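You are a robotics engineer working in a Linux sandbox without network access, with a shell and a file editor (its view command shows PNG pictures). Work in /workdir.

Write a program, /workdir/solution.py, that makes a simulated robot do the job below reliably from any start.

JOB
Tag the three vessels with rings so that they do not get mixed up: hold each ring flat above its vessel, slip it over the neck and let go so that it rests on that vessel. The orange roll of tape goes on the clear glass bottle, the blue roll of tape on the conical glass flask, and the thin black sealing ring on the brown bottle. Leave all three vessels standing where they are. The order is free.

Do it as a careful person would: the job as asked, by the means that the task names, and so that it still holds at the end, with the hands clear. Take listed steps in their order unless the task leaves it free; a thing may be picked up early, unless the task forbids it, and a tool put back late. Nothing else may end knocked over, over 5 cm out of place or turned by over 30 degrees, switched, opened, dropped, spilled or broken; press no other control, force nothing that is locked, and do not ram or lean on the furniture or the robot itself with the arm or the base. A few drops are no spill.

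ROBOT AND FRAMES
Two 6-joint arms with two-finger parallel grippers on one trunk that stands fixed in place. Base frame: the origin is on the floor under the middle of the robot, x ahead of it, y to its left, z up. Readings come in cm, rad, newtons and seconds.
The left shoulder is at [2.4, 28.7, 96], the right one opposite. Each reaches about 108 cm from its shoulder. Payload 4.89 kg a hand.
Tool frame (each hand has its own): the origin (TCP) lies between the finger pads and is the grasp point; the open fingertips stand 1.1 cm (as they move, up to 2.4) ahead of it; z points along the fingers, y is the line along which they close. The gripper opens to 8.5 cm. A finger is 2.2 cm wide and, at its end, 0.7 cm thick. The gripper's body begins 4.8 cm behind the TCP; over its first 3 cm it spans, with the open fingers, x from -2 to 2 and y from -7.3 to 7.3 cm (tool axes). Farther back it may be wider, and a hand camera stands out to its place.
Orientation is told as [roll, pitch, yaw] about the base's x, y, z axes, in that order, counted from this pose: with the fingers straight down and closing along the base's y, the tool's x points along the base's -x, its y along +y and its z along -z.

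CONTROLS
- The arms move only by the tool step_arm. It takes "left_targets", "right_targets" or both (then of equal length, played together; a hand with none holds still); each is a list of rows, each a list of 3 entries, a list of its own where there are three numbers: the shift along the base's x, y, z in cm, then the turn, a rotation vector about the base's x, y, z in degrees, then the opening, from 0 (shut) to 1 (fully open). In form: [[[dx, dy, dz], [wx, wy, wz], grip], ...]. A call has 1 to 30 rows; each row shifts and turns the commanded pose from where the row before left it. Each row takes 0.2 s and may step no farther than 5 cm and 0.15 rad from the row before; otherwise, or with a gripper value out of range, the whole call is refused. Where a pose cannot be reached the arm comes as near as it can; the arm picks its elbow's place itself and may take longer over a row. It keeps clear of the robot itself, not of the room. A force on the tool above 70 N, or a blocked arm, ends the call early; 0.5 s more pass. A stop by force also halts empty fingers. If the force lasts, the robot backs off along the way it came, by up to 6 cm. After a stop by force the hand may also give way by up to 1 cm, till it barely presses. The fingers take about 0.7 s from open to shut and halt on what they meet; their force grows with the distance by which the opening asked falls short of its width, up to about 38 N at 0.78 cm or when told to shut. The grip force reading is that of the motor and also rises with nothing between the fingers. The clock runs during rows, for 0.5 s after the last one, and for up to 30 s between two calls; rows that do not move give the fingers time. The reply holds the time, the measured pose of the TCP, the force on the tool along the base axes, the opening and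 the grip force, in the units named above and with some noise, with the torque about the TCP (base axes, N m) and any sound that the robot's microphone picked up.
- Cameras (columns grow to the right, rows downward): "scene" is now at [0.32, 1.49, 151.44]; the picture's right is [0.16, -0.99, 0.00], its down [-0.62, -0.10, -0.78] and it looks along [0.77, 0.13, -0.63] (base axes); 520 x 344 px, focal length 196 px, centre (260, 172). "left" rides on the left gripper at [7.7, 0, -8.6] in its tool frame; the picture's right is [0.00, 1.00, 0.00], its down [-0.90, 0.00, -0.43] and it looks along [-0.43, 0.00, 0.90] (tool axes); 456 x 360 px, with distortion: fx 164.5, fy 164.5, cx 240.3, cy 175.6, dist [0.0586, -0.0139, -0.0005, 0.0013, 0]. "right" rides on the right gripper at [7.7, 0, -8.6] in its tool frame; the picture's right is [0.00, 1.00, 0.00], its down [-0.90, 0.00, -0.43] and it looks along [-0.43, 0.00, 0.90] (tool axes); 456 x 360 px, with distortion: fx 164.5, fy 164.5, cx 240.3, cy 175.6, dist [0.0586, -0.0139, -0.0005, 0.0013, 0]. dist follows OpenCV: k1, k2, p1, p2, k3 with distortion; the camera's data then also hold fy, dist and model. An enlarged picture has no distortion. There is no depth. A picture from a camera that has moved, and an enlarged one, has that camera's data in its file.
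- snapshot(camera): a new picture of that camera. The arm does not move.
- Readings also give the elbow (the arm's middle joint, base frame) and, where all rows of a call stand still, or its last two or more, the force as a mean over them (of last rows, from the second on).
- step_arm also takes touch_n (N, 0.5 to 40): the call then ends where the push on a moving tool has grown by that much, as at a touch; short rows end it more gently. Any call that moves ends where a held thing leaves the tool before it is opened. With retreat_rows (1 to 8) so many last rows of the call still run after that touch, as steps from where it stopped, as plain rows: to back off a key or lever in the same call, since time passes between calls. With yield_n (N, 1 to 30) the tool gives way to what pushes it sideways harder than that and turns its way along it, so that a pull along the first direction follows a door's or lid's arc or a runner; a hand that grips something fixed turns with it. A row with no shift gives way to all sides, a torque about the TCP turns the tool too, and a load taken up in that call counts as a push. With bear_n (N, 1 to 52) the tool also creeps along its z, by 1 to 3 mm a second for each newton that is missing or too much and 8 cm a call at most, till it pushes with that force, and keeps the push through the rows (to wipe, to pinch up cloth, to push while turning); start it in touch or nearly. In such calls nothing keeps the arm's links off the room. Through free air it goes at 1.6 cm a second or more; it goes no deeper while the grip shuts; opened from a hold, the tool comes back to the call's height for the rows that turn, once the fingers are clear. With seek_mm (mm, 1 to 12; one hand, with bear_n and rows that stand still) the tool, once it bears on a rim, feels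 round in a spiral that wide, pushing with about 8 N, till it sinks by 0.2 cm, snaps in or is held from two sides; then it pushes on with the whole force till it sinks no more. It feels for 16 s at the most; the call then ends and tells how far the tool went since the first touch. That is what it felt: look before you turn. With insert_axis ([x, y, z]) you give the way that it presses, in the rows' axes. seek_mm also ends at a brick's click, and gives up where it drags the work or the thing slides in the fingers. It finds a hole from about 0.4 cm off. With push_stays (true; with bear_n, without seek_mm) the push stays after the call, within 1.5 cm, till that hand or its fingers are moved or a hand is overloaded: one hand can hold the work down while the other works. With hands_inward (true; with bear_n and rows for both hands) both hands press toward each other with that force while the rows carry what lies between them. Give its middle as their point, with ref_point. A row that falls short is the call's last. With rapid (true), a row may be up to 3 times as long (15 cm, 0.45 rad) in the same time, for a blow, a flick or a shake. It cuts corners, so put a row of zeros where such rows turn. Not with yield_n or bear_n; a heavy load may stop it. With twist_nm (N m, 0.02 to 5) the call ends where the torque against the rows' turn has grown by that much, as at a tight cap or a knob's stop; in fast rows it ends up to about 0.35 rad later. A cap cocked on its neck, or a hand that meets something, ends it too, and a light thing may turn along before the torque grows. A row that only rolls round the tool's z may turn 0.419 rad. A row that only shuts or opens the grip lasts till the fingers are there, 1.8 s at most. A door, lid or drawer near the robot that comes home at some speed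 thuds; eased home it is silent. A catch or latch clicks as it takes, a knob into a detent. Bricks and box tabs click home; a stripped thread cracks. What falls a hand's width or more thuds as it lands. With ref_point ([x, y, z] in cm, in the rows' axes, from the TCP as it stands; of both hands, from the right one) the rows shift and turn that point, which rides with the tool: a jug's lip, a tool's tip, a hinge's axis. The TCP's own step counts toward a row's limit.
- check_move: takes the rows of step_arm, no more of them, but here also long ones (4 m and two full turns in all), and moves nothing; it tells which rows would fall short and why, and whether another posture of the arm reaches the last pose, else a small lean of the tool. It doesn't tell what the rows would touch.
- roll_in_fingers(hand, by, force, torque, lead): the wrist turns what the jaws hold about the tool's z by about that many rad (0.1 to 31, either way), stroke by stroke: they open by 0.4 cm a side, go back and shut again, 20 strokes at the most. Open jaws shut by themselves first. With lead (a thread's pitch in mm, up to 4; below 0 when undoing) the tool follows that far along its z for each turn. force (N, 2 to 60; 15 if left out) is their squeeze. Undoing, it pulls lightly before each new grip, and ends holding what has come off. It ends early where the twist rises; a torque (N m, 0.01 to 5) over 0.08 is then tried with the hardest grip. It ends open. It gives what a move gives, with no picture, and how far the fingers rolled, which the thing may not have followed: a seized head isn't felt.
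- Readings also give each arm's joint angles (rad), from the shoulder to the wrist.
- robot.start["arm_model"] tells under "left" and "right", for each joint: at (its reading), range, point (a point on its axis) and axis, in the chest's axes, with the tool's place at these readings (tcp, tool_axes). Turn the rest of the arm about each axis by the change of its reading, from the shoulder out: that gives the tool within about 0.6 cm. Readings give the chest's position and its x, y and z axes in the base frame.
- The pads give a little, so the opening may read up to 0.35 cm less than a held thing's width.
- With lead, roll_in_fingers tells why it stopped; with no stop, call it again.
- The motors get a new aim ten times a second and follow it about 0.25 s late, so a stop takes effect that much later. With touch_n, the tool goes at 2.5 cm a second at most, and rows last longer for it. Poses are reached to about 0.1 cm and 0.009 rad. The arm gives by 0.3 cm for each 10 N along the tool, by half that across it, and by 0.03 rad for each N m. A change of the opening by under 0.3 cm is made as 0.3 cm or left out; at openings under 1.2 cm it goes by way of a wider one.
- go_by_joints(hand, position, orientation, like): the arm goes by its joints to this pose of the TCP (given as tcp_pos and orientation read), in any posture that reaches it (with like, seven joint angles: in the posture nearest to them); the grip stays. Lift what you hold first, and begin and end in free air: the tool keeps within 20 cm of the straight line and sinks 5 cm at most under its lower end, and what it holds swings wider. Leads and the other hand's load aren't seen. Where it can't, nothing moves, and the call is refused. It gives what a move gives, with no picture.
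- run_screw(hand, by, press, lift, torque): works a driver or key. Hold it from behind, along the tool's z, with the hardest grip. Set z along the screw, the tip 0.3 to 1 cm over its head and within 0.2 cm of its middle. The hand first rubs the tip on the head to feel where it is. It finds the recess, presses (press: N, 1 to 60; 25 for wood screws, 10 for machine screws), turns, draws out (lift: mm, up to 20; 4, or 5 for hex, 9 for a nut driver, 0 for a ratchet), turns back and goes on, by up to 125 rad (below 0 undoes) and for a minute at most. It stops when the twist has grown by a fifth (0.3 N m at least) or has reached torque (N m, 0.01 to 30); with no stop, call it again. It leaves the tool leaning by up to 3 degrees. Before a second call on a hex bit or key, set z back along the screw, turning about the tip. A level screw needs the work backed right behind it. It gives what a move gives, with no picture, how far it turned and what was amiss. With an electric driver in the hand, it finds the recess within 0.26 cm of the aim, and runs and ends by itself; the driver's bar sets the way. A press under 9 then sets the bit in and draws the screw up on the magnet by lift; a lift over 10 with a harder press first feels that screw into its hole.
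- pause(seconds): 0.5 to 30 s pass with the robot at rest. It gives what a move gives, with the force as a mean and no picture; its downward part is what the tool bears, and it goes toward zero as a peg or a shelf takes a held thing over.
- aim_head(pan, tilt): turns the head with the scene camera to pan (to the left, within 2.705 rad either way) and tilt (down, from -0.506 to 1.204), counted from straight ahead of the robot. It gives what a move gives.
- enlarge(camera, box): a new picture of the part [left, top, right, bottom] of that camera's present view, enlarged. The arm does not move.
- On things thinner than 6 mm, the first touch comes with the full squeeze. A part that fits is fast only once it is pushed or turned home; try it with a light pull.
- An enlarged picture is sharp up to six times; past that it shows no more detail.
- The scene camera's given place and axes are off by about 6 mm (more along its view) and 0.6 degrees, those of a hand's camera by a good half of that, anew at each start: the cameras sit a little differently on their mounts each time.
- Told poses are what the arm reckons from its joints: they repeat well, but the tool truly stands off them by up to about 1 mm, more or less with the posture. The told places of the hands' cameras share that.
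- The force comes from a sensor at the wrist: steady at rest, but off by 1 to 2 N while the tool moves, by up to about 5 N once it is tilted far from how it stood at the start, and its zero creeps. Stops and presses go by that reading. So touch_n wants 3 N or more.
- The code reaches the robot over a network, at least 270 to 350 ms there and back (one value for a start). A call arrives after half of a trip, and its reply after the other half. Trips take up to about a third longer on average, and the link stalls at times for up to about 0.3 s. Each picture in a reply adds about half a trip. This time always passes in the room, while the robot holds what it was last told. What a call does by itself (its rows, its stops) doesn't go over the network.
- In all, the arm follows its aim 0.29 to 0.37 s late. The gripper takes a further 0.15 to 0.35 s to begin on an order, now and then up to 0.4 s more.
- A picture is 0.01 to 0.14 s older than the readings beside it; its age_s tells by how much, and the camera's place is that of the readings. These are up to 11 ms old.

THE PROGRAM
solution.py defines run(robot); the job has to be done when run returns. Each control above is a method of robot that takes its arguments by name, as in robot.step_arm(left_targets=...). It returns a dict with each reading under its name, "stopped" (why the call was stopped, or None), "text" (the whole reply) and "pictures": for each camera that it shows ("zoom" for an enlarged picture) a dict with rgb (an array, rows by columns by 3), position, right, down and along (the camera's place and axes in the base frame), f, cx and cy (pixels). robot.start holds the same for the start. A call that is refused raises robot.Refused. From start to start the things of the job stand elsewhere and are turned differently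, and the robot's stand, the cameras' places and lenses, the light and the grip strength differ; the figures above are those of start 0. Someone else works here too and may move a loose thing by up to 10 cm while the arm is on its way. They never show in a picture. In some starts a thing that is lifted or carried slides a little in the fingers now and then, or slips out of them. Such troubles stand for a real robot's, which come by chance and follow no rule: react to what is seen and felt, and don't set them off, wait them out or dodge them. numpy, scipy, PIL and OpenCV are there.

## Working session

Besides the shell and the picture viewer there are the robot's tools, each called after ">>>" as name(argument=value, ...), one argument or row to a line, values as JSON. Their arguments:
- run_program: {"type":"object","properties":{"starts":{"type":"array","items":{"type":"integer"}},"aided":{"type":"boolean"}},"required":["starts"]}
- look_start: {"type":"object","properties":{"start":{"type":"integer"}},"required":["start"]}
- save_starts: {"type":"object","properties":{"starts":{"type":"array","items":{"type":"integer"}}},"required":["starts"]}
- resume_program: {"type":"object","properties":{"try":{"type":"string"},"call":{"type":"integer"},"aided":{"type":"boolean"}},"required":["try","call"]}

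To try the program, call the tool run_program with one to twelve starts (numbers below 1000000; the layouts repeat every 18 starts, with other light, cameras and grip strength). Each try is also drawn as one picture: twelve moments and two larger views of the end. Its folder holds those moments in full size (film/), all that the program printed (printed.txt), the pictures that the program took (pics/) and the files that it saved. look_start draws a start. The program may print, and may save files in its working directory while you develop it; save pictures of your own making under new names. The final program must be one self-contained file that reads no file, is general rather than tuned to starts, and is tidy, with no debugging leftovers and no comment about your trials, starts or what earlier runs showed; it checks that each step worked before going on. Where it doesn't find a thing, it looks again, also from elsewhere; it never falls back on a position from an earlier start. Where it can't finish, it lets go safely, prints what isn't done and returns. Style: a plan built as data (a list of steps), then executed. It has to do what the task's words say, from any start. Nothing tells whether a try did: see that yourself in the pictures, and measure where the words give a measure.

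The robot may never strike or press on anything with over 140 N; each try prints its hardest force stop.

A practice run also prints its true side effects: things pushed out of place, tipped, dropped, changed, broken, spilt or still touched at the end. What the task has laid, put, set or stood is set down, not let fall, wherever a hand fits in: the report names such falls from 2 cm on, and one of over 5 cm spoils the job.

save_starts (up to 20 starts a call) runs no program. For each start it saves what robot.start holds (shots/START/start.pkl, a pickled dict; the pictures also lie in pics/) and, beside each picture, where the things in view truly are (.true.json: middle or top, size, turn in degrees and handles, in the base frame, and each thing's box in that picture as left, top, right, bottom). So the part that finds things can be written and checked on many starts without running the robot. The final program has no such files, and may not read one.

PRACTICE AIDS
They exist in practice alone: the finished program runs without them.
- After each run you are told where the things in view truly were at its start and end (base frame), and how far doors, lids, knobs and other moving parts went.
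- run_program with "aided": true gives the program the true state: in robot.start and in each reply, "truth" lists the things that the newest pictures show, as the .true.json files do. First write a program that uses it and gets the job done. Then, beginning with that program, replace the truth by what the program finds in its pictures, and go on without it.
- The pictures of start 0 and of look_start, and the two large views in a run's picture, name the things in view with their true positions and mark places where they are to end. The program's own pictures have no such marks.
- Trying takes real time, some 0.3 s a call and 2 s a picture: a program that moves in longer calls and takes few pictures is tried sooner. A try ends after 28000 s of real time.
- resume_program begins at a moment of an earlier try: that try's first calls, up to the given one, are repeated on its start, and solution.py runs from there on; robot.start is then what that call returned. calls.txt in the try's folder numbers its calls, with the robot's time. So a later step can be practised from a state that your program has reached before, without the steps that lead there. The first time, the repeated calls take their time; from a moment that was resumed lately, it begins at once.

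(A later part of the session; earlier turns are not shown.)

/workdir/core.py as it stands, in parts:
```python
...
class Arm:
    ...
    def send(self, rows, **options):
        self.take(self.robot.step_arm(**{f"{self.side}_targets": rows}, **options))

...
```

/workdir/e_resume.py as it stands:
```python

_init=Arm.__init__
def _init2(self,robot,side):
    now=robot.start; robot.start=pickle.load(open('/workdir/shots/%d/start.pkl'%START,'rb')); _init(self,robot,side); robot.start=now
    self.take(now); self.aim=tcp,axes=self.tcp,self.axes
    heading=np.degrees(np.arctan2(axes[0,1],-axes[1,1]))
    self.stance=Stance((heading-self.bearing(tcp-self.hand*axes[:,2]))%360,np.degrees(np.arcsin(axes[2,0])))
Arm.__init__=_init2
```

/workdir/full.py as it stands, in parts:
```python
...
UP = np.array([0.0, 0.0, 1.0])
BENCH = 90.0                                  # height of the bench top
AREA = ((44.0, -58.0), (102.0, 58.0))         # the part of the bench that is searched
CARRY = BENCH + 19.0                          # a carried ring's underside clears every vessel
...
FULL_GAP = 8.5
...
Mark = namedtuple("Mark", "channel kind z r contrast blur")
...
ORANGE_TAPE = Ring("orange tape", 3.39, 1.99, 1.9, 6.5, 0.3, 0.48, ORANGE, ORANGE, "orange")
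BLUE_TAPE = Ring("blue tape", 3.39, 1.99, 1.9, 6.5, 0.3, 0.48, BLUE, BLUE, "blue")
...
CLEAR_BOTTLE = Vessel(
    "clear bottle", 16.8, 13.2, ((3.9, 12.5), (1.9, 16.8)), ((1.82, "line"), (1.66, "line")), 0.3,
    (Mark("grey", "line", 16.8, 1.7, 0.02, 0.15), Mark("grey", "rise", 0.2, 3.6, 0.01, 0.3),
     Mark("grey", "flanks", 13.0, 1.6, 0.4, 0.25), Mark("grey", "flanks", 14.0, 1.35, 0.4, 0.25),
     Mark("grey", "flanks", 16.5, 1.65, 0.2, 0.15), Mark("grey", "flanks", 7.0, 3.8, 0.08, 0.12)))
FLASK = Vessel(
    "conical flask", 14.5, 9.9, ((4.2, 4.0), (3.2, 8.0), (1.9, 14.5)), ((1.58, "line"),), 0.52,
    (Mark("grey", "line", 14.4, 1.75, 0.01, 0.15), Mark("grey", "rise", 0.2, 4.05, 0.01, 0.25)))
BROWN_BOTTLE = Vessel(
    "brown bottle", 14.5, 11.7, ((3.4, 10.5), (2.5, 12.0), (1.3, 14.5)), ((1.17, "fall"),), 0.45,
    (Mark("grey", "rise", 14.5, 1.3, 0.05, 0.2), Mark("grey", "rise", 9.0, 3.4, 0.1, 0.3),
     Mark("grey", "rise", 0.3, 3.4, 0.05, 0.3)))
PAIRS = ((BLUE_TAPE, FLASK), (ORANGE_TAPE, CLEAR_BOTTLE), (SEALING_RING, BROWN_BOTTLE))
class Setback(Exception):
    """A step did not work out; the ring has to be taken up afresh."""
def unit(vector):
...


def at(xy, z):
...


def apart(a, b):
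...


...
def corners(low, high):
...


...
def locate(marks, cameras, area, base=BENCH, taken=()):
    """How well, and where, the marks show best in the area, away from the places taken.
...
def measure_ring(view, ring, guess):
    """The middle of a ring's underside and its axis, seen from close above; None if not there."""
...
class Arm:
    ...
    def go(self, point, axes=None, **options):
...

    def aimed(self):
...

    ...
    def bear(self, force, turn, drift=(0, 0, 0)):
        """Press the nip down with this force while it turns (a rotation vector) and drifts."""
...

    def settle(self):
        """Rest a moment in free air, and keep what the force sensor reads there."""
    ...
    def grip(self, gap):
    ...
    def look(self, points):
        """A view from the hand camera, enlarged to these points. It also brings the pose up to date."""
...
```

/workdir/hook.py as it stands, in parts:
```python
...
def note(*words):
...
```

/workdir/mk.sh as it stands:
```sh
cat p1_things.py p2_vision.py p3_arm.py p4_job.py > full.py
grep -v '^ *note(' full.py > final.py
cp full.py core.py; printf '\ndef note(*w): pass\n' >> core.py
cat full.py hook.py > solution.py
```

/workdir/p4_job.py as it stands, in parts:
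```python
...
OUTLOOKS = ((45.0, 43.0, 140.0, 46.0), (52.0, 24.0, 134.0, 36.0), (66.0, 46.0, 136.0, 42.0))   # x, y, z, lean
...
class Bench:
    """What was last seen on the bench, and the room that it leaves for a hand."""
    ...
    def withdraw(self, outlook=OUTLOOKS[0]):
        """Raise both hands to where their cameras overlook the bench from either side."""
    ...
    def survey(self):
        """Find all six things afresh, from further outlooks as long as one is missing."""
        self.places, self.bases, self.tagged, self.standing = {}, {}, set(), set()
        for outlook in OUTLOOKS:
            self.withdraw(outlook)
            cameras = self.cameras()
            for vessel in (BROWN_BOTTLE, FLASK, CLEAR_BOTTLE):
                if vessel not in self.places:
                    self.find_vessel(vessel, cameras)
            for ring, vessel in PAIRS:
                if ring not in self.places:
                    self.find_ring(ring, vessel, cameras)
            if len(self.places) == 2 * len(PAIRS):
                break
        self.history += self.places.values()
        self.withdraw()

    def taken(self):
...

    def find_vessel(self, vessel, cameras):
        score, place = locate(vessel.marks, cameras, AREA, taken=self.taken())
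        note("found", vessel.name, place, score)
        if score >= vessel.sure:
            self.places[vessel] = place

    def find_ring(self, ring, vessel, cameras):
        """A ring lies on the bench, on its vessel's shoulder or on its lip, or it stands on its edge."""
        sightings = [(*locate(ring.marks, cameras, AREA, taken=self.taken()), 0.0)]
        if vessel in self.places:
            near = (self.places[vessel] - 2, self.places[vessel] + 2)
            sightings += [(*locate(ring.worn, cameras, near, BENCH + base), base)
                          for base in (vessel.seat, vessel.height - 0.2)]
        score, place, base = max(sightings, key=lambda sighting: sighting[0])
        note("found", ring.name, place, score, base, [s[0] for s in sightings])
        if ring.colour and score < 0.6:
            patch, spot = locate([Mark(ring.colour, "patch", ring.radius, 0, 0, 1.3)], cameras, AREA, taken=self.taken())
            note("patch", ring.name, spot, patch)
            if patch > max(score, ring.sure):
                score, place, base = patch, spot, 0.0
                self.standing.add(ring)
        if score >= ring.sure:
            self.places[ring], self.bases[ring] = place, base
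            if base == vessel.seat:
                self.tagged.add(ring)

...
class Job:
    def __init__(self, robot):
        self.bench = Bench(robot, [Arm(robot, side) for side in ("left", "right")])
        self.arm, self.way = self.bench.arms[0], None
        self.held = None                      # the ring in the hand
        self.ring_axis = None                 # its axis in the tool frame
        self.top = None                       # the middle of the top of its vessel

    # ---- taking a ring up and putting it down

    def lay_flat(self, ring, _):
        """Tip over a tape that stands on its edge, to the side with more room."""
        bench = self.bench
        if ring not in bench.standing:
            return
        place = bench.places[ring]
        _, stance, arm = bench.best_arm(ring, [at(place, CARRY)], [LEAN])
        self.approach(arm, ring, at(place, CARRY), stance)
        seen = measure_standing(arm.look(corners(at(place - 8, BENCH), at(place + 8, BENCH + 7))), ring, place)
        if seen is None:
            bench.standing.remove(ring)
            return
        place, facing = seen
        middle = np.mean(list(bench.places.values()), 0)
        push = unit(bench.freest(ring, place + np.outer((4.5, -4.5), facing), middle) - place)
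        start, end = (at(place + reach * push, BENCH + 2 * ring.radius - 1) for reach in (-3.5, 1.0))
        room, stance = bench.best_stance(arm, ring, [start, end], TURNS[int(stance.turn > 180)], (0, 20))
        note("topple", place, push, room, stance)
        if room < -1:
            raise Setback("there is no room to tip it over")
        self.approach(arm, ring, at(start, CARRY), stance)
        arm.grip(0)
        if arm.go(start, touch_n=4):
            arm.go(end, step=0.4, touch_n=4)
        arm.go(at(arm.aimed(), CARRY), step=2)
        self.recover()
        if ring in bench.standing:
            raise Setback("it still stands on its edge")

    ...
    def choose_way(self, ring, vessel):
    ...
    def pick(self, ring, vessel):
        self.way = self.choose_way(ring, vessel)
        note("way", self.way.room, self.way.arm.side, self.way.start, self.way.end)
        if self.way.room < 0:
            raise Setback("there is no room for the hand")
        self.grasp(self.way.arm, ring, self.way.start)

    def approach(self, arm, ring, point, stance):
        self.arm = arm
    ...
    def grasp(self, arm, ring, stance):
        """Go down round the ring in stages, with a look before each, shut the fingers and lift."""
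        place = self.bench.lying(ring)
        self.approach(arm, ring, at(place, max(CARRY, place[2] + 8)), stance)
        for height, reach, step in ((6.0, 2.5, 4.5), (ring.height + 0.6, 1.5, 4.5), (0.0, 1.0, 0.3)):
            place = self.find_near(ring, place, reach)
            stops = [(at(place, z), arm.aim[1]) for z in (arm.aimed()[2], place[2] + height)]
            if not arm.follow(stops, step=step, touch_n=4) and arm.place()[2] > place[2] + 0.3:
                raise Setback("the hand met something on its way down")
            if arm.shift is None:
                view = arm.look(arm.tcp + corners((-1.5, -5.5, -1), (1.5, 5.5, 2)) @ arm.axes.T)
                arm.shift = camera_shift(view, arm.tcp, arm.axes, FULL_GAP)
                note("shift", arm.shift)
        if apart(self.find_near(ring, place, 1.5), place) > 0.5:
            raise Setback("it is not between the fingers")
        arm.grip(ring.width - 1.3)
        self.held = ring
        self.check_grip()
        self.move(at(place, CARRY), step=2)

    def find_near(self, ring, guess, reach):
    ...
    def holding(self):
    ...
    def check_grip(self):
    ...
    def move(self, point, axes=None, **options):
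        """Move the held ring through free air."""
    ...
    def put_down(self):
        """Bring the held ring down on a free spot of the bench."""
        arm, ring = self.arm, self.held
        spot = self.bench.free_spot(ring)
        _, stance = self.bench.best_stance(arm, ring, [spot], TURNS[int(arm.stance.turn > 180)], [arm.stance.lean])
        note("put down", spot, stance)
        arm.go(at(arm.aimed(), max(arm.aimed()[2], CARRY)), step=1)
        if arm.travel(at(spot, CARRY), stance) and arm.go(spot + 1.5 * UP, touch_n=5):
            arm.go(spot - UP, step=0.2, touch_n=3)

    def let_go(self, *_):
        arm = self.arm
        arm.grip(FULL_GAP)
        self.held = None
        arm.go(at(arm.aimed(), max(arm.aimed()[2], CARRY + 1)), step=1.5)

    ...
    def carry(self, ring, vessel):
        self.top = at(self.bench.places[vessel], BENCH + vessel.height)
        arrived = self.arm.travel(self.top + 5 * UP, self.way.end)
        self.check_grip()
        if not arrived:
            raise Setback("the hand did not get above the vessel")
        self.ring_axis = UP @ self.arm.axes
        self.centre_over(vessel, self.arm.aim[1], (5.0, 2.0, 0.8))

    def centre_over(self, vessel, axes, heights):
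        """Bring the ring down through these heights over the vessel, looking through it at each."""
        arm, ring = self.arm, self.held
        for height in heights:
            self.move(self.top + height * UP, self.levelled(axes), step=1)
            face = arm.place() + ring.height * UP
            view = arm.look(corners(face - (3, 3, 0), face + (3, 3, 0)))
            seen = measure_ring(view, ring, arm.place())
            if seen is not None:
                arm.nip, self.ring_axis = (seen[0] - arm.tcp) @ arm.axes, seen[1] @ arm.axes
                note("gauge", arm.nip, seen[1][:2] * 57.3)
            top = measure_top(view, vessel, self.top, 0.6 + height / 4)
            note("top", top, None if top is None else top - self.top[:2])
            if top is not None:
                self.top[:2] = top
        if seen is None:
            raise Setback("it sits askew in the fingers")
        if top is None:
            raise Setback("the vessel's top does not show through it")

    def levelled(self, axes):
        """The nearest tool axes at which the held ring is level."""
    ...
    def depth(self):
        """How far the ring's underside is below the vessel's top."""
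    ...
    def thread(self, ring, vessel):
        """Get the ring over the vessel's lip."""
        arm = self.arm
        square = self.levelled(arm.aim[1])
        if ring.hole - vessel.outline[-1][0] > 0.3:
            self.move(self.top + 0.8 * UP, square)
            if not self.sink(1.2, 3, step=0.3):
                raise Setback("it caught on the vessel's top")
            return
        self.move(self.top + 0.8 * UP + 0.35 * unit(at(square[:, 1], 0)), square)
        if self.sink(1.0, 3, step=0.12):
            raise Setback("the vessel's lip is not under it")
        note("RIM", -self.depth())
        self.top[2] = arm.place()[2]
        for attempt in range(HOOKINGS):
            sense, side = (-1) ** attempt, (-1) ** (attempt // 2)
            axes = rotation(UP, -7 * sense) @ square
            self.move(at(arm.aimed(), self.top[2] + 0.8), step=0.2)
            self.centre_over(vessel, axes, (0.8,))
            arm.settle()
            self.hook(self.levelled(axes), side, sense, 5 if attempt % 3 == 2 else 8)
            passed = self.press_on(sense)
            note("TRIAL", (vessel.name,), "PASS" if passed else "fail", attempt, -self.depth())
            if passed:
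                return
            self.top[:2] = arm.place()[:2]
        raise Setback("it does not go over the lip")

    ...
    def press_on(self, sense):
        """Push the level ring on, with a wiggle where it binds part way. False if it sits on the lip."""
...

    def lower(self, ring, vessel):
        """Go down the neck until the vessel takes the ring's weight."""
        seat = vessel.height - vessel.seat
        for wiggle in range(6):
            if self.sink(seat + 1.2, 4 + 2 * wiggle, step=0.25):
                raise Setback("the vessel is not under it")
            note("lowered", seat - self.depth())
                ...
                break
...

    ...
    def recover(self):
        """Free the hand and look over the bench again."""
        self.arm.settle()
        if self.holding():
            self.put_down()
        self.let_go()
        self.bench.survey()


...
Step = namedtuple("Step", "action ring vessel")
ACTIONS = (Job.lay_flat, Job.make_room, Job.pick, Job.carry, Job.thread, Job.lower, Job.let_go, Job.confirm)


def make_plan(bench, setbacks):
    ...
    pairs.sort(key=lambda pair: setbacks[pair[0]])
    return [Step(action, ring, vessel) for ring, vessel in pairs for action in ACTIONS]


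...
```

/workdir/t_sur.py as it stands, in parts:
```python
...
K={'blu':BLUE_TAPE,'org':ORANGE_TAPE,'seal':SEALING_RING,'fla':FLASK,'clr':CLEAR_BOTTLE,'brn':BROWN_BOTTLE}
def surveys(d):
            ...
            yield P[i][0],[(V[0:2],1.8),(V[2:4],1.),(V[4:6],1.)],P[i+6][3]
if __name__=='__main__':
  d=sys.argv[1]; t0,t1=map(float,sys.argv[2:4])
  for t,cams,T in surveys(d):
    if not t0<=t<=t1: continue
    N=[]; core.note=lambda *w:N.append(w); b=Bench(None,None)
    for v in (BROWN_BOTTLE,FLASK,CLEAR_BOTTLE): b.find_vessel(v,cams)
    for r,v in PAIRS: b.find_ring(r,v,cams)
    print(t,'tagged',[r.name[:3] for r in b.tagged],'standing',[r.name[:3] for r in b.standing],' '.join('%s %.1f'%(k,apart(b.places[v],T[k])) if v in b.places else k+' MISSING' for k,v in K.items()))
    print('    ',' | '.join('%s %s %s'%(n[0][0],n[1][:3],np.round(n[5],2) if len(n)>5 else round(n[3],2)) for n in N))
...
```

```bash
cd /workdir && python3 - <<'E'
s=open('p4_job.py').read()
def rep(a,b):
    global s
    assert s.count(a)==1,(s.count(a),a)
    s=s.replace(a,b)
rep('''        self.places, self.bases, self.tagged, self.standing = {}, {}, set(), set()
        for outlook in OUTLOOKS:
            self.withdraw(outlook)
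            cameras = self.cameras()
            for vessel in (BROWN_BOTTLE, FLASK, CLEAR_BOTTLE):
                if vessel not in self.places:
                    self.find_vessel(vessel, cameras)
            for ring, vessel in PAIRS:
                if ring not in self.places:
                    self.find_ring(ring, vessel, cameras)
            if len(self.places) == 2 * len(PAIRS):
''','''        before = self.places
        self.places, self.bases, self.tagged, self.standing = {}, {}, set(), set()
        for outlook in OUTLOOKS:
            self.withdraw(outlook)
            self.find_missing(self.cameras(), before)
            if len(self.places) == 2 * len(PAIRS):
''')
rep('''    def find_vessel(self, vessel, cameras):
        score, place = locate(vessel.marks, cameras, AREA, taken=self.taken())
        note("found", vessel.name, place, score)
        if score >= vessel.sure:
            self.places[vessel] = place
''','''    def find_missing(self, cameras, before):
        sightings = [(*locate(tape.marks, cameras, AREA), tape.sure) for tape in (BLUE_TAPE, ORANGE_TAPE)]
        tapes = [place for score, place, sure in sightings if score >= sure]
        for vessel in (BROWN_BOTTLE, FLASK, CLEAR_BOTTLE):
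            if vessel not in self.places:
                self.find_vessel(vessel, cameras, before.get(vessel), tapes)
        for ring, vessel in PAIRS:
            if ring not in self.places:
                self.find_ring(ring, vessel, cameras)

    def find_vessel(self, vessel, cameras, last, tapes):
        """Search where it stood last, then everywhere. A loose tape could pass for a vessel's foot."""
        for area in [AREA] if last is None else [(last - 3, last + 3), AREA]:
            score, place = locate(vessel.marks, cameras, area, taken=self.taken() + tapes)
            note("found", vessel.name, place, score)
            if score >= vessel.sure:
                self.places[vessel] = place
                break
''')
rep('''        self.top = None                       # the middle of the top of its vessel
''','''        self.top = None                       # the middle of the top of its vessel
        self.engaged = False                  # it has met the lip, and might take the vessel along
''')
rep('''        self.grasp(self.way.arm, ring, self.way.start)
''','''        self.grasp(self.way.arm, ring, self.way.start)
        self.move(at(self.arm.aimed(), CARRY), step=2)
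''')
rep('''with a look before each, shut the fingers and lift."""''','''with a look before each, and shut the fingers."""''')
rep('''        self.held = ring
        self.check_grip()
        self.move(at(place, CARRY), step=2)
''','''        self.held, self.ring_axis = ring, UP @ arm.axes
        self.check_grip()
''')
rep('''        arm.grip(FULL_GAP)
        self.held = None
''','''        arm.grip(FULL_GAP)
        self.held, self.engaged = None, False
''')
rep('''        self.ring_axis = UP @ self.arm.axes
        self.centre_over(vessel, self.arm.aim[1], (5.0, 2.0, 0.8))
''','''        self.centre_over(vessel, self.arm.aim[1], (5.0, 2.0, 0.8))

    def gauge(self):
        """Look how the ring sits in the fingers. Gives the view, and whether the ring showed in it."""
        arm = self.arm
        face = arm.place() + self.held.height * UP
        view = arm.look(corners(face - (3, 3, 0), face + (3, 3, 0)))
        seen = measure_ring(view, self.held, arm.place())
        if seen is not None:
            arm.nip, self.ring_axis = (seen[0] - arm.tcp) @ arm.axes, seen[1] @ arm.axes
            note("gauge", arm.nip, seen[1][:2] * 57.3)
        return view, seen is not None
''')
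rep('''        arm, ring = self.arm, self.held
        for height in heights:
            self.move(self.top + height * UP, self.levelled(axes), step=1)
            face = arm.place() + ring.height * UP
            view = arm.look(corners(face - (3, 3, 0), face + (3, 3, 0)))
            seen = measure_ring(view, ring, arm.place())
            if seen is not None:
                arm.nip, self.ring_axis = (seen[0] - arm.tcp) @ arm.axes, seen[1] @ arm.axes
                note("gauge", arm.nip, seen[1][:2] * 57.3)
''','''        for height in heights:
            self.move(self.top + height * UP, self.levelled(axes), step=1)
            view, gauged = self.gauge()
''')
rep('''        if seen is None:
            raise Setback("it sits askew in the fingers")''','''        if not gauged:
            raise Setback("it sits askew in the fingers")''')
rep('''        self.move(self.top + 0.8 * UP + 0.35 * unit(at(square[:, 1], 0)), square)
''','''        self.move(self.top + 0.8 * UP + 0.35 * unit(at(square[:, 1], 0)), square)
        self.engaged = True
''')
rep('''    def lower(self, ring, vessel):''','''    def retake(self, ring, vessel):
        """Grip a ring that was left cocked on its vessel's lip, roll it level there and push it on."""
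        way = self.choose_way(ring, vessel)
        arm = way.arm
        self.grasp(arm, ring, way.end)
        self.top, self.engaged = at(arm.place(), BENCH + vessel.height), True
        self.gauge()
        arm.settle()
        turn = Rotation.from_matrix(self.levelled(arm.axes) @ arm.axes.T).as_rotvec(degrees=True)
        for _ in range(3):
            arm.bear(2.5, turn / 3 + 3 * UP)
            note("reroll", -self.depth())
        if not self.press_on(1):
            self.top[:2] = arm.place()[:2]
            self.centre_over(vessel, arm.aim[1], (0.8,))
            self.thread(ring, vessel)

    def lower(self, ring, vessel):''')
rep('''        """Free the hand and look over the bench again."""
        self.arm.settle()
        if self.holding():
            self.put_down()
''','''        """Free the hand and look over the bench again. A ring that has met its vessel stays on it."""
        arm = self.arm
        arm.settle()
        if self.holding():
            if not self.engaged or arm.go(at(arm.aimed(), self.top[2] - 6), step=0.2, touch_n=3):
                self.put_down()
''')
rep('''ACTIONS = (Job.lay_flat, Job.make_room, Job.pick, Job.carry, Job.thread, Job.lower, Job.let_go, Job.confirm)
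''','''FINISH = (Job.lower, Job.let_go, Job.confirm)
FROM_BENCH = (Job.lay_flat, Job.make_room, Job.pick, Job.carry, Job.thread, *FINISH)
FROM_LIP = (Job.retake, *FINISH)
''')
rep('''    return [Step(action, ring, vessel) for ring, vessel in pairs for action in ACTIONS]''','''    return [Step(action, ring, vessel) for ring, vessel in pairs
            for action in (FROM_LIP if bench.bases[ring] else FROM_BENCH)]''')
open('p4_job.py','w').write(s)

t=open('t_sur.py').read()
t=t[:t.index("if __name__")]+'''if __name__=='__main__':
  for d in sys.argv[1:]:
    before={}
    for t,cams,T in surveys(d):
      N=[]; core.note=lambda *w:N.append(w); b=Bench(None,None)
      b.find_missing(cams,before); before=b.places
      print(d[9:],int(t),'tag',[r.name[:3] for r in b.tagged],'st',[r.name[:3] for r in b.standing],' '.join('%s %.1f'%(k,apart(b.places[v],T[k])) if v in b.places and k in T else k+' MISSING' for k,v in K.items()),flush=True)
'''
open('t_sur.py','w').write(t)
E
sh mk.sh && (python3 t_sur.py runs/023_start4[267] > /tmp/a.txt & python3 t_sur.py runs/023_start49 runs/023_start53 runs/022* > /tmp/b.txt; wait); cat /tmp/a.txt /tmp/b.txt;  (cat full.py hook.py; echo START=44; cat e_resume.py) > solution.py
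```

```text
start42 12 tag [] st [] blu 0.3 org 0.5 seal 0.5 fla 0.3 clr 0.5 brn 0.6
start42 149 tag ['blu'] st [] blu 0.3 org 0.4 seal 0.5 fla 0.3 clr 0.3 brn 0.6
start42 223 tag ['ora', 'blu'] st [] blu 0.3 org 0.7 seal 0.5 fla 0.2 clr 0.4 brn 0.5
start42 281 tag ['sea', 'ora', 'blu'] st [] blu 0.3 org 0.7 seal 0.5 fla 0.2 clr 0.4 brn 0.6
start46 12 tag [] st ['blu'] blu 2.6 org 0.2 seal 0.3 fla 0.2 clr 0.4 brn 0.3
start46 47 tag [] st ['blu'] blu 0.6 org 0.2 seal 0.3 fla 0.1 clr 0.3 brn 0.3
start46 112 tag [] st ['blu'] blu 0.7 org 0.3 seal 0.4 fla 0.2 clr 0.4 brn 0.5
start46 167 tag ['sea'] st ['blu'] blu 0.7 org 0.3 seal 20.9 fla 0.2 clr 0.4 brn 0.7
start46 263 tag ['sea', 'blu'] st [] blu 31.2 org 0.2 seal 20.8 fla 0.5 clr 0.3 brn 0.7
start46 338 tag ['sea', 'ora', 'blu'] st [] blu 0.6 org 0.7 seal 0.3 fla 0.0 clr 0.4 brn 0.7
start47 12 tag [] st [] blu 0.2 org 0.3 seal 0.3 fla 0.4 clr 0.9 brn 0.4
start47 73 tag [] st [] blu 0.2 org 0.3 seal 0.4 fla 0.4 clr 0.9 brn 0.3
start47 146 tag ['ora'] st [] blu 0.2 org 0.3 seal 0.4 fla 0.4 clr 1.3 brn 0.4
start47 184 tag ['ora'] st [] blu 0.2 org 0.3 seal 0.4 fla 0.4 clr 1.3 brn 0.3
start47 245 tag ['ora'] st [] blu 0.3 org 0.3 seal 0.3 fla 0.3 clr 1.4 brn 0.4
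start47 301 tag ['ora', 'sea'] st [] blu 0.3 org 0.3 seal 0.6 fla 0.3 clr 1.3 brn 1.1
start47 392 tag ['sea', 'ora', 'blu'] st [] blu 0.5 org 0.4 seal 0.6 fla 0.4 clr 1.3 brn 0.4
start49 12 tag [] st [] blu 0.3 org 0.0 seal 0.2 fla 0.1 clr 0.2 brn 0.2
start49 123 tag ['blu'] st [] blu 0.1 org 0.0 seal 0.2 fla 0.1 clr 0.4 brn 0.3
start49 194 tag ['ora', 'blu'] st [] blu 0.1 org 0.2 seal 0.2 fla 0.1 clr 0.7 brn 0.2
start49 251 tag ['sea', 'ora', 'blu'] st [] blu 0.1 org 0.3 seal 0.2 fla 0.1 clr 0.8 brn 1.0
start53 12 tag [] st [] blu 0.2 org 0.2 seal 0.1 fla 0.3 clr 0.7 brn 0.1
start53 90 tag ['blu'] st [] blu 0.2 org 0.1 seal 0.1 fla 0.3 clr 0.7 brn 0.1
start53 151 tag ['blu'] st [] blu 0.3 org 0.3 seal 0.2 fla 0.3 clr 0.7 brn 0.2
start53 193 tag ['blu'] st [] blu 0.3 org 0.2 seal MISSING fla 0.3 clr 0.7 brn 0.2
start53 208 tag ['blu'] st [] blu 0.3 org 0.3 seal MISSING fla 0.3 clr 0.4 brn 0.2
start53 219 tag ['blu'] st [] blu 0.1 org 0.2 seal MISSING fla 0.1 clr 0.4 brn 0.1
start53 315 tag ['ora', 'blu'] st [] blu 0.2 org 0.3 seal MISSING fla 0.2 clr 0.7 brn 0.1
start53 331 tag ['ora', 'blu'] st [] blu 0.3 org 0.3 seal MISSING fla 0.3 clr 0.4 brn 0.1
start53 343 tag ['ora', 'blu'] st [] blu 0.1 org 0.4 seal MISSING fla 0.2 clr 0.6 brn 0.1
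start39 244 tag ['ora'] st ['blu'] blu MISSING org MISSING seal MISSING fla MISSING clr MISSING brn MISSING
start39 286 tag ['ora'] st [] blu MISSING org MISSING seal MISSING fla MISSING clr MISSING brn MISSING
start39 366 tag ['ora', 'blu'] st [] blu MISSING org MISSING seal MISSING fla MISSING clr MISSING brn MISSING
start39 427 tag ['ora', 'blu'] st [] blu 0.4 org 0.5 seal 0.2 fla 0.2 clr 1.3 brn 0.6
start39 501 tag ['sea', 'ora', 'blu'] st [] blu 0.4 org 0.5 seal 0.2 fla 0.2 clr 1.0 brn 0.9
```

```bash
cd /workdir && python3 - <<'E'
s=open('p4_job.py').read()
def rep(a,b):
    global s
    assert s.count(a)==1,(s.count(a),a)
    s=s.replace(a,b)
rep('''            patch, spot = locate([Mark(ring.colour, "patch", ring.radius, 0, 0, 1.3)], cameras, AREA, taken=self.taken())
''','''            blob = Mark(ring.colour, "patch", ring.radius, 0, 0, 1.3)
            patch, spot = locate([blob], cameras, AREA, taken=self.taken())
''')
rep('''                score, place, base = patch, spot, 0.0
                self.standing.add(ring)
''','''                self.standing.add(ring)
                if score < ring.sure or apart(place, spot) > 3.5:
                    score, place, base = patch, spot, 0.0
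''')
open('p4_job.py','w').write(s)
E
sh mk.sh; python3 t_sur.py runs/023_start46 | head -2; (cat full.py hook.py; echo START=44; cat e_resume.py) > solution.py
```

```text
start46 12 tag [] st ['blu'] blu 0.7 org 0.2 seal 0.3 fla 0.2 clr 0.4 brn 0.3
start46 47 tag [] st ['blu'] blu 0.9 org 0.2 seal 0.3 fla 0.1 clr 0.3 brn 0.3Traceback (most recent call last):
  File "/workdir/t_sur.py", line 17, in <module>
    print(d[9:],int(t),'tag',[r.name[:3] for r in b.tagged],'st',[r.name[:3] for r in b.standing],' '.join('%s %.1f'%(k,apart(b.places[v],T[k])) if v in b.places and k in T else k+' MISSING' for k,v in K.items()),flush=True)
    ~~~~~^^^^^^^^^^^^^^^^^^^^^^^^^^^^^^^^^^^^^^^^^^^^^^^^^^^^^^^^^^^^^^^^^^^^^^^^^^^^^^^^^^^^^^^^^^^^^^^^^^^^^^^^^^^^^^^^^^^^^^^^^^^^^^^^^^^^^^^^^^^^^^^^^^^^^^^^^^^^^^^^^^^^^^^^^^^^^^^^^^^^^^^^^^^^^^^^^^^^^^^^^^^^^^^^^^^^^^^
BrokenPipeError: [Errno 32] Broken pipe
Exception ignored on flushing sys.stdout:
BrokenPipeError: [Errno 32] Broken pipe
```

>>> resume_program(
  try="019_start44",
  call=62,
  aided=true,
)

```text
start 44: the program ran to its end; ended at 363 s after 142 calls; force stops 0; side effects: none; picture: runs/025_start44/film.png
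truly, at the start (base frame, cm): polyimide tape middle [58.8, -1.5, 90.9], turned 100.0 degrees; di water bottle middle [75.8, -31.4, 98.4], turned -169.0 degrees; blue cleanroom tape middle [66.5, 24.2, 90.9], turned -175.0 degrees; conical flask middle [72.0, -11.5, 97.2], turned 160.0 degrees; vacuum centring ring middle [61.7, -15.3, 90.3], turned -168.0 degrees; anisole bottle middle [61.4, 12.4, 97.2], turned -106.0 degrees; bonder logbook cover middle [72.9, 40.7, 91.0], turned to -0.0 degrees (shut 0.0, open 175.0); bonder logbook middle [73.0, 41.1, 90.5], turned -100.0 degrees
truly, at the end (base frame, cm): polyimide tape middle [75.9, -31.3, 104.2], turned 57.0 degrees; di water bottle middle [75.8, -31.4, 98.4], turned -169.0 degrees; blue cleanroom tape middle [72.9, -11.6, 100.8], turned 164.0 degrees; conical flask middle [72.9, -11.6, 97.2], turned -180.0 degrees; vacuum centring ring middle [61.5, 12.4, 102.0], turned -161.0 degrees; anisole bottle middle [61.4, 12.4, 97.2], turned -106.0 degrees
truly, parts that move: bonder logbook cover turns from 0 (shut) to 175 (open) degrees: -0 at the start, -0 to -0 on the way, -0 at the end; wire bonder bond lever turns from 0 (shut) to 50 (open) degrees: -0 at the start, -0 to -0 on the way, -0 at the end; microscope objective turret turns from 0 (shut) to 240 (open) degrees: 0 at the start, 0 to 0 on the way, 0 at the end
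Setback with the orange tape: it is not in the fingers.
```

```bash
cd /workdir && grep -v "enlarge *$" runs/025_start44/log.txt | cut -c1-200 | sed -n '17,48p'; echo; grep -h "fla " runs/023_start4[269]/log.txt | grep -o "C[0-9]* .*" | sed 's/step_arm//; s/\[.*F\[/F[/' | cut -c1-150 | head -60
```

```text
 142.9 N near blue tape [72.36 -11.16] 0.92 [0.10 0.10]
 146.4 C16 step_arm r10 [72.18, -11.38, 106.72] [-0.002, 0.695, -2.273] F[0.2, 1.7, 1.2] g8.53   
 146.4 N near blue tape [72.26 -11.26] 0.91 [-0.10 -0.10]
 148.8 C18 step_arm r2 [72.17, -11.37, 106.76] [0.0, 0.696, -2.271] F[-0.1, 2.1, 2.1] g6.63 | blu 72 -11.3 105.1 156 11; fla 71.9 -11.2 97.3 167 0  
 148.8 N face 0.62 0.97
 148.8 N under 0.51 2.01
 148.8 N gauge [-1.64 -0.29 2.19] [6.12 -8.07]
 150.6 C20 pause   
 152.5 C21 step_arm r4 [72.06, -11.18, 106.83] [0.058, 0.686, -2.183] F[-0.3, 2.9, 5.4] g6.63 | blu 71.9 -11.2 105.2 159 8; fla 71.9 -11.1 97.3 170 0  
 152.5 N reroll -0.42
 154.4 C22 step_arm r4 [71.9, -11.06, 106.97] [0.122, 0.672, -2.091] F[-0.8, 2.9, 7.5] g6.63 | blu 71.8 -11.1 105.3 162 5; fla 71.9 -11 97.3 173 1  
 154.4 N reroll -0.28
 156.2 C23 step_arm r4 [71.85, -10.97, 107.09] [0.192, 0.642, -2.0] F[-0.5, 3.0, 6.4] g6.63 | blu 71.8 -11.1 105.4 165 2; fla 72 -11 97.3 177 1  
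 156.2 N reroll -0.16
 157.9 C24 step_arm r7 [71.87, -10.97, 107.11] [0.204, 0.643, -1.991] F[0.8, 2.0, 2.3] g6.63 | blu 71.9 -11.1 105.4 165 2 STOP stopped in row 5 (right hand): the force on the tool changed by as much a
 159.2 C25 step_arm r1 [71.88, -10.99, 107.98] [0.227, 0.64, -1.977] F[0.2, 1.4, -0.7] g6.63 | blu 71.9 -11.2 106.3 165 1; fla 72.1 -11.1 98.2 177 2  
 159.2 C26 enlarge | blu 71.9 -11.2 106.4 165 1; fla 72.1 -11.1 98.3 177 2  
 159.2 N face 0.72 1.00
 159.2 N under 0.62 1.99
 159.2 N gauge [-1.60 -0.24 2.17] [-0.55 -1.42]
 159.2 N mouth 0.89 1.06
 159.2 N top [72.24 -11.07] [0.22 -0.04]
 160.9 C27 step_arm r1 [72.32, -11.11, 107.99] [0.235, 0.611, -1.972] F[0.3, 1.3, -0.8] g6.63 | blu 72.4 -11.3 106.3 165 1; fla 72.5 -11.5 98.2 177 2  
 163.8 C28 step_arm r15 [72.32, -11.11, 107.1] [0.239, 0.612, -1.971] F[-0.1, 1.3, 1.8] g6.63 | blu 72.3 -11.3 105.4 165 1; fla 72.8 -11.7 97.2 177 0 STOP stopped in row 10 (right hand): the force on 
 163.8 N RIM -0.09
 165.6 C29 step_arm r4 [72.33, -11.09, 107.91] [0.239, 0.612, -1.971] F[0.1, 1.2, 0.1] g6.63 | blu 72.4 -11.3 106.3 165 1  
 166.8 C30 step_arm r1 [72.02, -10.91, 107.88] [0.225, 0.614, -2.096] F[0.3, 1.6, 0.2] g6.63 | blu 72 -11.1 106.2 158 0  
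 166.8 N face 0.73 1.00
 166.8 N under 0.60 1.99
 166.8 N gauge [-1.58 -0.24 2.14] [-0.22 0.02]
 166.8 N mouth 0.52 0.98
 166.8 N top [73.06 -11.54] [0.82 -0.47]

C0 start | org 71.7 -13.5 90.9 129 0; clr 81.5 -33.8 98.4 83 0; blu 60.5 16.5 90.9 -43 0; fla 59.2 -11.8 97.2 -145 0; seal 66.2 -30.4 90.3 153 0; brn 
C36  l15 F[-0.7, 1.2, -0.8] g6.27 | blu 59.3 -12.2 105.6 -73 10; fla 59.2 -11.8 97.3 -145 0 STOP stopped in row 14 (left hand): the force on the tool 
C37  l4 F[-1.0, 1.0, 3.1] g6.27 | blu 59.3 -12 105.6 -70 9; fla 59.3 -11.8 97.2 -144 0  
C38  l4 F[-0.1, 0.9, -1.1] g6.27 | blu 59.3 -12 105.5 -66 8; fla 59.4 -11.8 97.2 -143 0  
C39  l4 F[0.6, 0.5, 2.1] g6.27 | blu 59.3 -11.9 105.4 -62 7; fla 59.4 -11.8 97.2 -142 0  
C40  l4 F[1.1, 0.8, 2.5] g6.27 | blu 59.4 -11.9 105.4 -58 6; fla 59.4 -11.7 97.3 -141 0  
C41  l1 F[-0.6, 0.4, 3.3] g6.27 | blu 59.3 -11.8 105.4 -60 3; fla 59.4 -11.7 97.2 -141 0  
C47  l14 F[-1.5, 0.2, 0.0] g6.27 | blu 59.6 -11.8 105.5 -59 9; fla 59.4 -11.6 97.3 -141 0 STOP stopped in row 14 (left hand): the force on the tool ch
C48  l4 F[-0.8, -0.1, 1.8] g6.27 | blu 59.5 -11.7 105.5 -63 8; fla 59.4 -11.5 97.3 -141 1  
C50  l4 F[-0.4, 0.7, 0.1] g6.27 | blu 59.6 -11.5 105.6 -71 6; fla 59.5 -11.4 97.3 -142 1  
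C51  l4 F[-0.4, 0.1, -1.4] g6.27 | blu 59.6 -11.4 105.5 -75 5; fla 59.5 -11.4 97.3 -143 1  
C52  l1 F[-0.3, 0.9, -1.6] g6.27 | blu 59.5 -11.6 105.5 -74 1; fla 59.4 -11.5 97.2 -143 0  
C58  l16 F[0.2, 0.8, -1.2] g6.27 | blu 59.5 -11.5 105.4 -74 5; fla 59.4 -11.6 97.3 -143 0  
C59  l4 F[0.1, 2.1, 2.4] g6.27 | blu 59.4 -11.6 105.4 -69 4; fla 59.4 -11.6 97.3 -143 1  
C61  l4 F[-0.4, 1.2, -0.1] g6.27 | blu 59.4 -11.8 105.1 -62 1; fla 59.4 -11.8 97.3 -140 1  
C62  l1 F[-1.0, 0.3, -1.2] g6.27 | blu 59.6 -11.6 105 -63 1; fla 59.4 -11.6 97.3 -139 1  
C63  l5 F[-0.4, 0.5, -0.7] g6.27 | blu 59.6 -11.6 104.3 -63 1; fla 59.5 -11.7 97.3 -139 1  
C64  l19 F[0.1, 0.9, 0.7] g6.27 | blu 59.6 -11.6 100.8 -64 0; fla 59.6 -11.6 97.2 -139 0 STOP stopped in row 17 (left hand): the force on the tool cha
C0 start | org 65.7 20.8 90.9 -93 0; clr 70.7 -27.2 98.4 -22 0; blu 80.9 21.1 90.9 -127 0; fla 75.6 -12.7 97.2 -69 0; seal 81.6 -2 90.3 -101 0; brn 62
C148  l2 F[1.7, 0.0, 0.5] g6.76 | org 65.3 12.6 91 91 180; blu 75.9 -12.4 100.8 -139 1; fla 75.9 -12.4 97.2 -65 0; seal 62.7 6.2 102 -83 1  
C0 start | org 64.3 -7.9 90.9 80 0; clr 79.8 -20.3 98.4 155 0; blu 73.3 19.3 90.9 -22 0; fla 76.9 -7 97.2 161 0; seal 58.1 -34.4 90.3 -126 0; brn 77.3
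C35  l15 F[-1.3, -0.7, -0.8] g6.60 | blu 76.7 -7 105.6 -49 10; fla 76.9 -7 97.3 161 0 STOP stopped in row 15 (left hand): the force on the tool change
C36  l4 F[-1.9, -1.3, 1.4] g6.60 | blu 76.7 -7 105.6 -45 8; fla 77 -7 97.3 161 0  
C37  l4 F[-2.3, -0.7, 1.0] g6.60 | blu 76.8 -7 105.6 -41 7; fla 77 -7 97.3 162 1  
C38  l4 F[-1.5, -0.9, -2.1] g6.60 | blu 76.9 -6.9 105.5 -37 6; fla 77 -6.9 97.3 162 1  
C39  l4 F[-0.3, -1.6, 1.8] g6.60 | blu 77 -6.9 105.4 -33 5; fla 77.1 -6.9 97.3 164 0  
C40  l1 F[-1.4, -0.6, 2.8] g6.60 | blu 76.8 -6.9 105.4 -34 3; fla 77 -7 97.3 163 0  
C42  l5 F[-1.6, -0.3, -2.4] g6.60 | blu 76.8 -7 106.3 -34 3; fla 77 -7 97.2 163 0  
C47  l4 F[-0.4, -1.5, 3.0] g6.60 | blu 76.8 -7 105.3 -38 7; fla 76.9 -6.9 97.2 160 0  
C48  l4 F[-0.5, 0.0, 0.2] g6.60 | blu 76.9 -6.9 105.3 -42 6; fla 77 -6.8 97.3 156 0  
C49  l4 F[-2.1, -0.1, 2.2] g6.60 | blu 77 -6.8 105.3 -46 5; fla 77 -6.7 97.3 153 0  
C50  l4 F[-1.7, 0.3, 1.6] g6.60 | blu 77 -6.7 105.3 -50 4; fla 77.1 -6.7 97.2 149 0  
C51  l1 F[1.3, -0.1, 1.1] g6.53 | blu 76.9 -6.8 105.4 -46 3; fla 77 -6.9 97.3 153 1  
C52  l7 F[-0.1, -0.4, 0.0] g6.53 | blu 76.9 -6.9 105.4 -46 3; fla 77 -6.9 97.3 153 0 STOP stopped in row 4 (left hand): the force on the tool changed 
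C53  l5 F[-0.6, -0.5, -1.9] g6.53 | blu 76.9 -6.9 106.3 -46 2; fla 77 -6.9 97.2 153 0  
C57  l16 F[0.0, 1.3, -0.9] g6.53 | blu 76.9 -7 105.3 -46 5; fla 76.9 -7 97.3 153 1  
C58  l4 F[0.6, 0.8, -1.1] g6.53 | blu 76.8 -7 105.1 -42 3; fla 76.8 -7 97.3 153 1  
C59  l1 F[0.2, 0.1, -1.4] g6.53 | blu 76.9 -7 105.1 -44 1; fla 76.9 -7 97.3 153 0  
C60  l6 F[-0.2, 0.2, -1.3] g6.53 | blu 76.9 -7 104.3 -44 1; fla 76.9 -7 97.2 152 0  
```

```bash
cd /workdir && for d in 023_start43 023_start47 019_start44 023_start46 023_start42; do echo == $d; awk '/near sealing/{f=1} f' runs/$d/log.txt | grep -E "seal [0-9]|gauge|near seal" | grep -v "enlarge" | sed 's/step_arm//; s/org [^;]*;//; s/; [a-z][a-z][a-z] [^;]*//g' | cut -c1-150 | head -12; grep -o "seal [^;]*" runs/$d/log.txt | head -1; done
```

```text
== 023_start43
 190.6 N near sealing ring [66.26 -26.72] 0.91 [0.25 0.25]
 197.5 N near sealing ring [66.31 -26.67] 0.93 [0.05 0.05]
 201.2 N near sealing ring [66.26 -26.72] 0.92 [-0.05 -0.05]
 204.0 N near sealing ring [66.31 -26.67] 0.92 [0.05 0.05]
 206.5 C101  r2 [66.12, -27.26, 92.53] [0.002, 0.7, -1.922] F[0.5, -2.9, 2.6] g5.25 | seal 66.5 -25.9 90.4 -101 0  
 209.5 C102  r10 [66.1, -27.28, 111.37] [-0.004, 0.7, -1.925] F[1.1, -1.1, -0.9] g5.25 | seal 66.5 -25.9 109.2 -101 0  
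 212.9 C103  r12 [73.84, 12.52, 111.88] [0.005, 0.696, -1.967] F[0.9, -1.8, -0.1] g5.25 | seal 74.3 13.9 109.7 -104 0  
 214.2 C104  r1 [73.82, 12.49, 111.88] [0.003, 0.696, -1.967] F[1.0, -1.7, 0.0] g5.25 | seal 74.3 13.8 109.7 -104 0  
 214.2 N gauge [-0.52 -0.14 3.08] [0.00 0.00]
 216.7 C106  r3 [73.52, 11.11, 109.29] [0.005, 0.696, -1.967] F[0.6, -1.3, -0.3] g5.25 | seal 74 12.4 107.1 -104 0  
 216.7 N gauge [-0.52 -0.14 3.08] [0.00 0.00]
 218.6 C108  r2 [73.58, 11.22, 108.03] [0.003, 0.696, -1.967] F[0.6, -1.1, -0.2] g5.25 | seal 74 12.6 105.9 -104 0  
seal 66.2 -26.8 90.3 -82 0
== 023_start47
 157.2 N near sealing ring [71.48 -33.22] 0.92 [-0.05 0.10]
 163.9 N near sealing ring [71.53 -33.32] 0.91 [0.05 -0.10]
 167.3 N near sealing ring [71.48 -33.37] 0.91 [-0.05 -0.05]
 169.8 N near sealing ring [71.53 -33.32] 0.90 [0.05 0.05]
 172.3 C87  r2 [71.12, -33.6, 92.41] [-0.003, 0.698, -2.62] F[0.4, 1.6, 2.0] g5.25 | seal 71.3 -33.4 90.4 -37 0  
 175.1 C88  r10 [71.11, -33.56, 111.35] [-0.007, 0.697, -2.621] F[0.1, 1.8, -0.7] g5.13 | seal 71.4 -33.5 103.6 -33 10  
 175.9 C89  r10 [71.45, -32.86, 111.35] [-0.005, 0.696, -2.613] F[-0.3, 2.1, -0.5] g4.23 | seal 71.4 -37.5 90.4 52 180 STOP stopped in row 1 (right ha
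 257.7 N near sealing ring [71.55 -37.17] 0.90 [-0.05 0.25]
 264.4 N near sealing ring [71.45 -37.27] 0.91 [-0.10 -0.10]
 267.8 N near sealing ring [71.55 -37.32] 0.91 [0.10 -0.05]
 270.3 N near sealing ring [71.45 -37.27] 0.90 [-0.10 0.05]
 272.8 C134  r2 [71.15, -37.49, 92.46] [0.0, 0.7, -2.682] F[0.0, 2.0, 0.6] g5.25 | seal 70.8 -37.8 90.4 36 180  
seal 71.4 -33.5 90.3 -50 0
== 019_start44
 241.2 N near sealing ring [62.02 -15.09] 0.92 [0.10 -0.20]
 248.1 N near sealing ring [62.07 -15.04] 0.88 [0.05 0.05]
 251.7 N near sealing ring [62.02 -15.09] 0.89 [-0.05 -0.05]
 254.4 N near sealing ring [62.07 -15.19] 0.85 [0.05 -0.10]
 257.6 C145  r2 [61.74, -15.38, 92.48] [0.011, 0.698, -2.311] F[-1.0, 1.7, 3.4] g5.27 | seal 61.4 -15.8 90.4 179 0  
 260.6 C146  r10 [61.69, -15.39, 111.41] [0.007, 0.696, -2.312] F[-0.1, 1.4, 0.8] g5.27 | seal 61.4 -15.8 109.3 179 0  
 263.2 C147  r8 [61.23, 12.23, 111.89] [0.009, 0.698, -1.903] F[-0.1, 0.9, -0.3] g5.27 | seal 61.1 11.8 109.7 -158 0  
 264.4 C148  r1 [61.23, 12.2, 111.87] [0.009, 0.698, -1.903] F[-0.1, 0.8, 0.2] g5.27 | seal 61.1 11.7 109.7 -158 0  
 264.4 N gauge [-1.82 0.11 1.70] [0.00 0.00]
 266.8 C150  r4 [61.59, 13.03, 108.99] [0.019, 0.7, -1.895] F[-0.2, 1.0, 0.3] g5.27 | seal 61.5 12.6 106.8 -158 0  
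 266.8 N gauge [-1.83 0.11 1.71] [0.00 0.00]
 268.8 C152  r2 [61.57, 12.91, 107.8] [0.019, 0.7, -1.895] F[0.0, 1.2, 0.1] g5.27 | seal 61.5 12.4 105.7 -158 0  
seal 61.7 -15.3 90.3 -168 0
== 023_start46
 124.7 N near sealing ring [81.71 -2.21] 0.92 [0.10 -0.05]
 131.6 N near sealing ring [81.76 -2.16] 0.92 [0.05 0.05]
 135.1 N near sealing ring [81.71 -2.21] 0.92 [-0.05 -0.05]
 137.8 N near sealing ring [81.76 -2.16] 0.91 [0.05 0.05]
 146.8 N gauge [-1.37 0.02 2.35] [0.00 0.00]
 148.9 N gauge [-1.36 0.02 2.34] [0.00 0.00]
 150.9 N gauge [-1.37 0.02 2.34] [0.00 0.00]
 206.0 N gauge [-1.55 0.00 2.16] [0.73 0.99]
 208.2 N gauge [-1.51 -0.00 2.12] [-0.40 0.37]
 210.2 N gauge [-1.50 0.00 2.11] [-0.41 -0.13]
 218.3 N gauge [-1.52 0.00 2.13] [0.38 -0.07]
 237.8 N gauge [-1.50 0.00 2.12] [-0.42 0.25]
seal 81.6 -2 90.3 -101 0
== 023_start42
 235.5 N near sealing ring [66.29 -30.34] 0.93 [0.25 0.10]
 242.6 N near sealing ring [66.19 -30.29] 0.90 [-0.10 0.05]
 246.2 N near sealing ring [66.29 -30.34] 0.92 [0.10 -0.05]
 249.0 N near sealing ring [66.34 -30.29] 0.89 [0.05 0.05]
 251.8 C125  r2 [65.86, -30.52, 92.44] [0.002, 0.7, -2.596] F[0.8, -1.3, 0.5] g5.12 | seal 66.1 -30.4 90.4 153 0  
 254.8 C126  r10 [65.89, -30.52, 111.42] [0.002, 0.7, -2.596] F[1.0, -1.2, -0.3] g5.12 | seal 66.2 -30.4 109.3 153 0  
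 258.2 C127  r11 [73.32, 6.59, 111.96] [-0.002, 0.698, -2.042] F[0.5, -2.3, 0.4] g5.12 | seal 73.5 6.9 109.9 -176 0  
 259.5 N gauge [-1.31 0.00 2.35] [0.00 0.00]
 261.7 C130  r3 [73.72, 6.66, 109.31] [-0.002, 0.698, -2.042] F[-0.8, -1.5, 0.6] g5.12 | seal 73.9 7 107.2 -176 0  
 261.7 N gauge [-1.31 -0.00 2.35] [0.00 0.00]
 263.8 C132  r2 [73.72, 6.73, 108.06] [-0.002, 0.698, -2.042] F[0.9, -1.5, 1.3] g5.12 | seal 73.9 7 106 -176 0  
 263.8 N gauge [-1.31 0.00 2.35] [0.00 0.00]
seal 66.2 -30.4 90.3 153 0
```

```bash
cd /workdir && python3 - <<'E'
s=open('p4_job.py').read()
def rep(a,b):
    global s
    assert s.count(a)==1,(s.count(a),a)
    s=s.replace(a,b)
rep('''        arm.grip(ring.width - 1.3)
        self.held, self.ring_axis = ring, UP @ arm.axes
        self.check_grip()
''','''        self.shut_on(ring)
        moved = self.find_near(ring, place, 1.5)
        if apart(moved, place) > 0.45:        # the fingers have rolled it towards their edges
            arm.grip(FULL_GAP)
            arm.go(moved, step=0.3, touch_n=4)
            self.shut_on(ring)
            note("REGRIP", self.find_near(ring, moved, 1.5) - moved)

    def shut_on(self, ring):
        self.arm.grip(ring.width - 1.3)
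        self.held, self.ring_axis = ring, UP @ self.arm.axes
        self.check_grip()
''')
open('p4_job.py','w').write(s)
E
sh mk.sh
```

```text
(no output)
```

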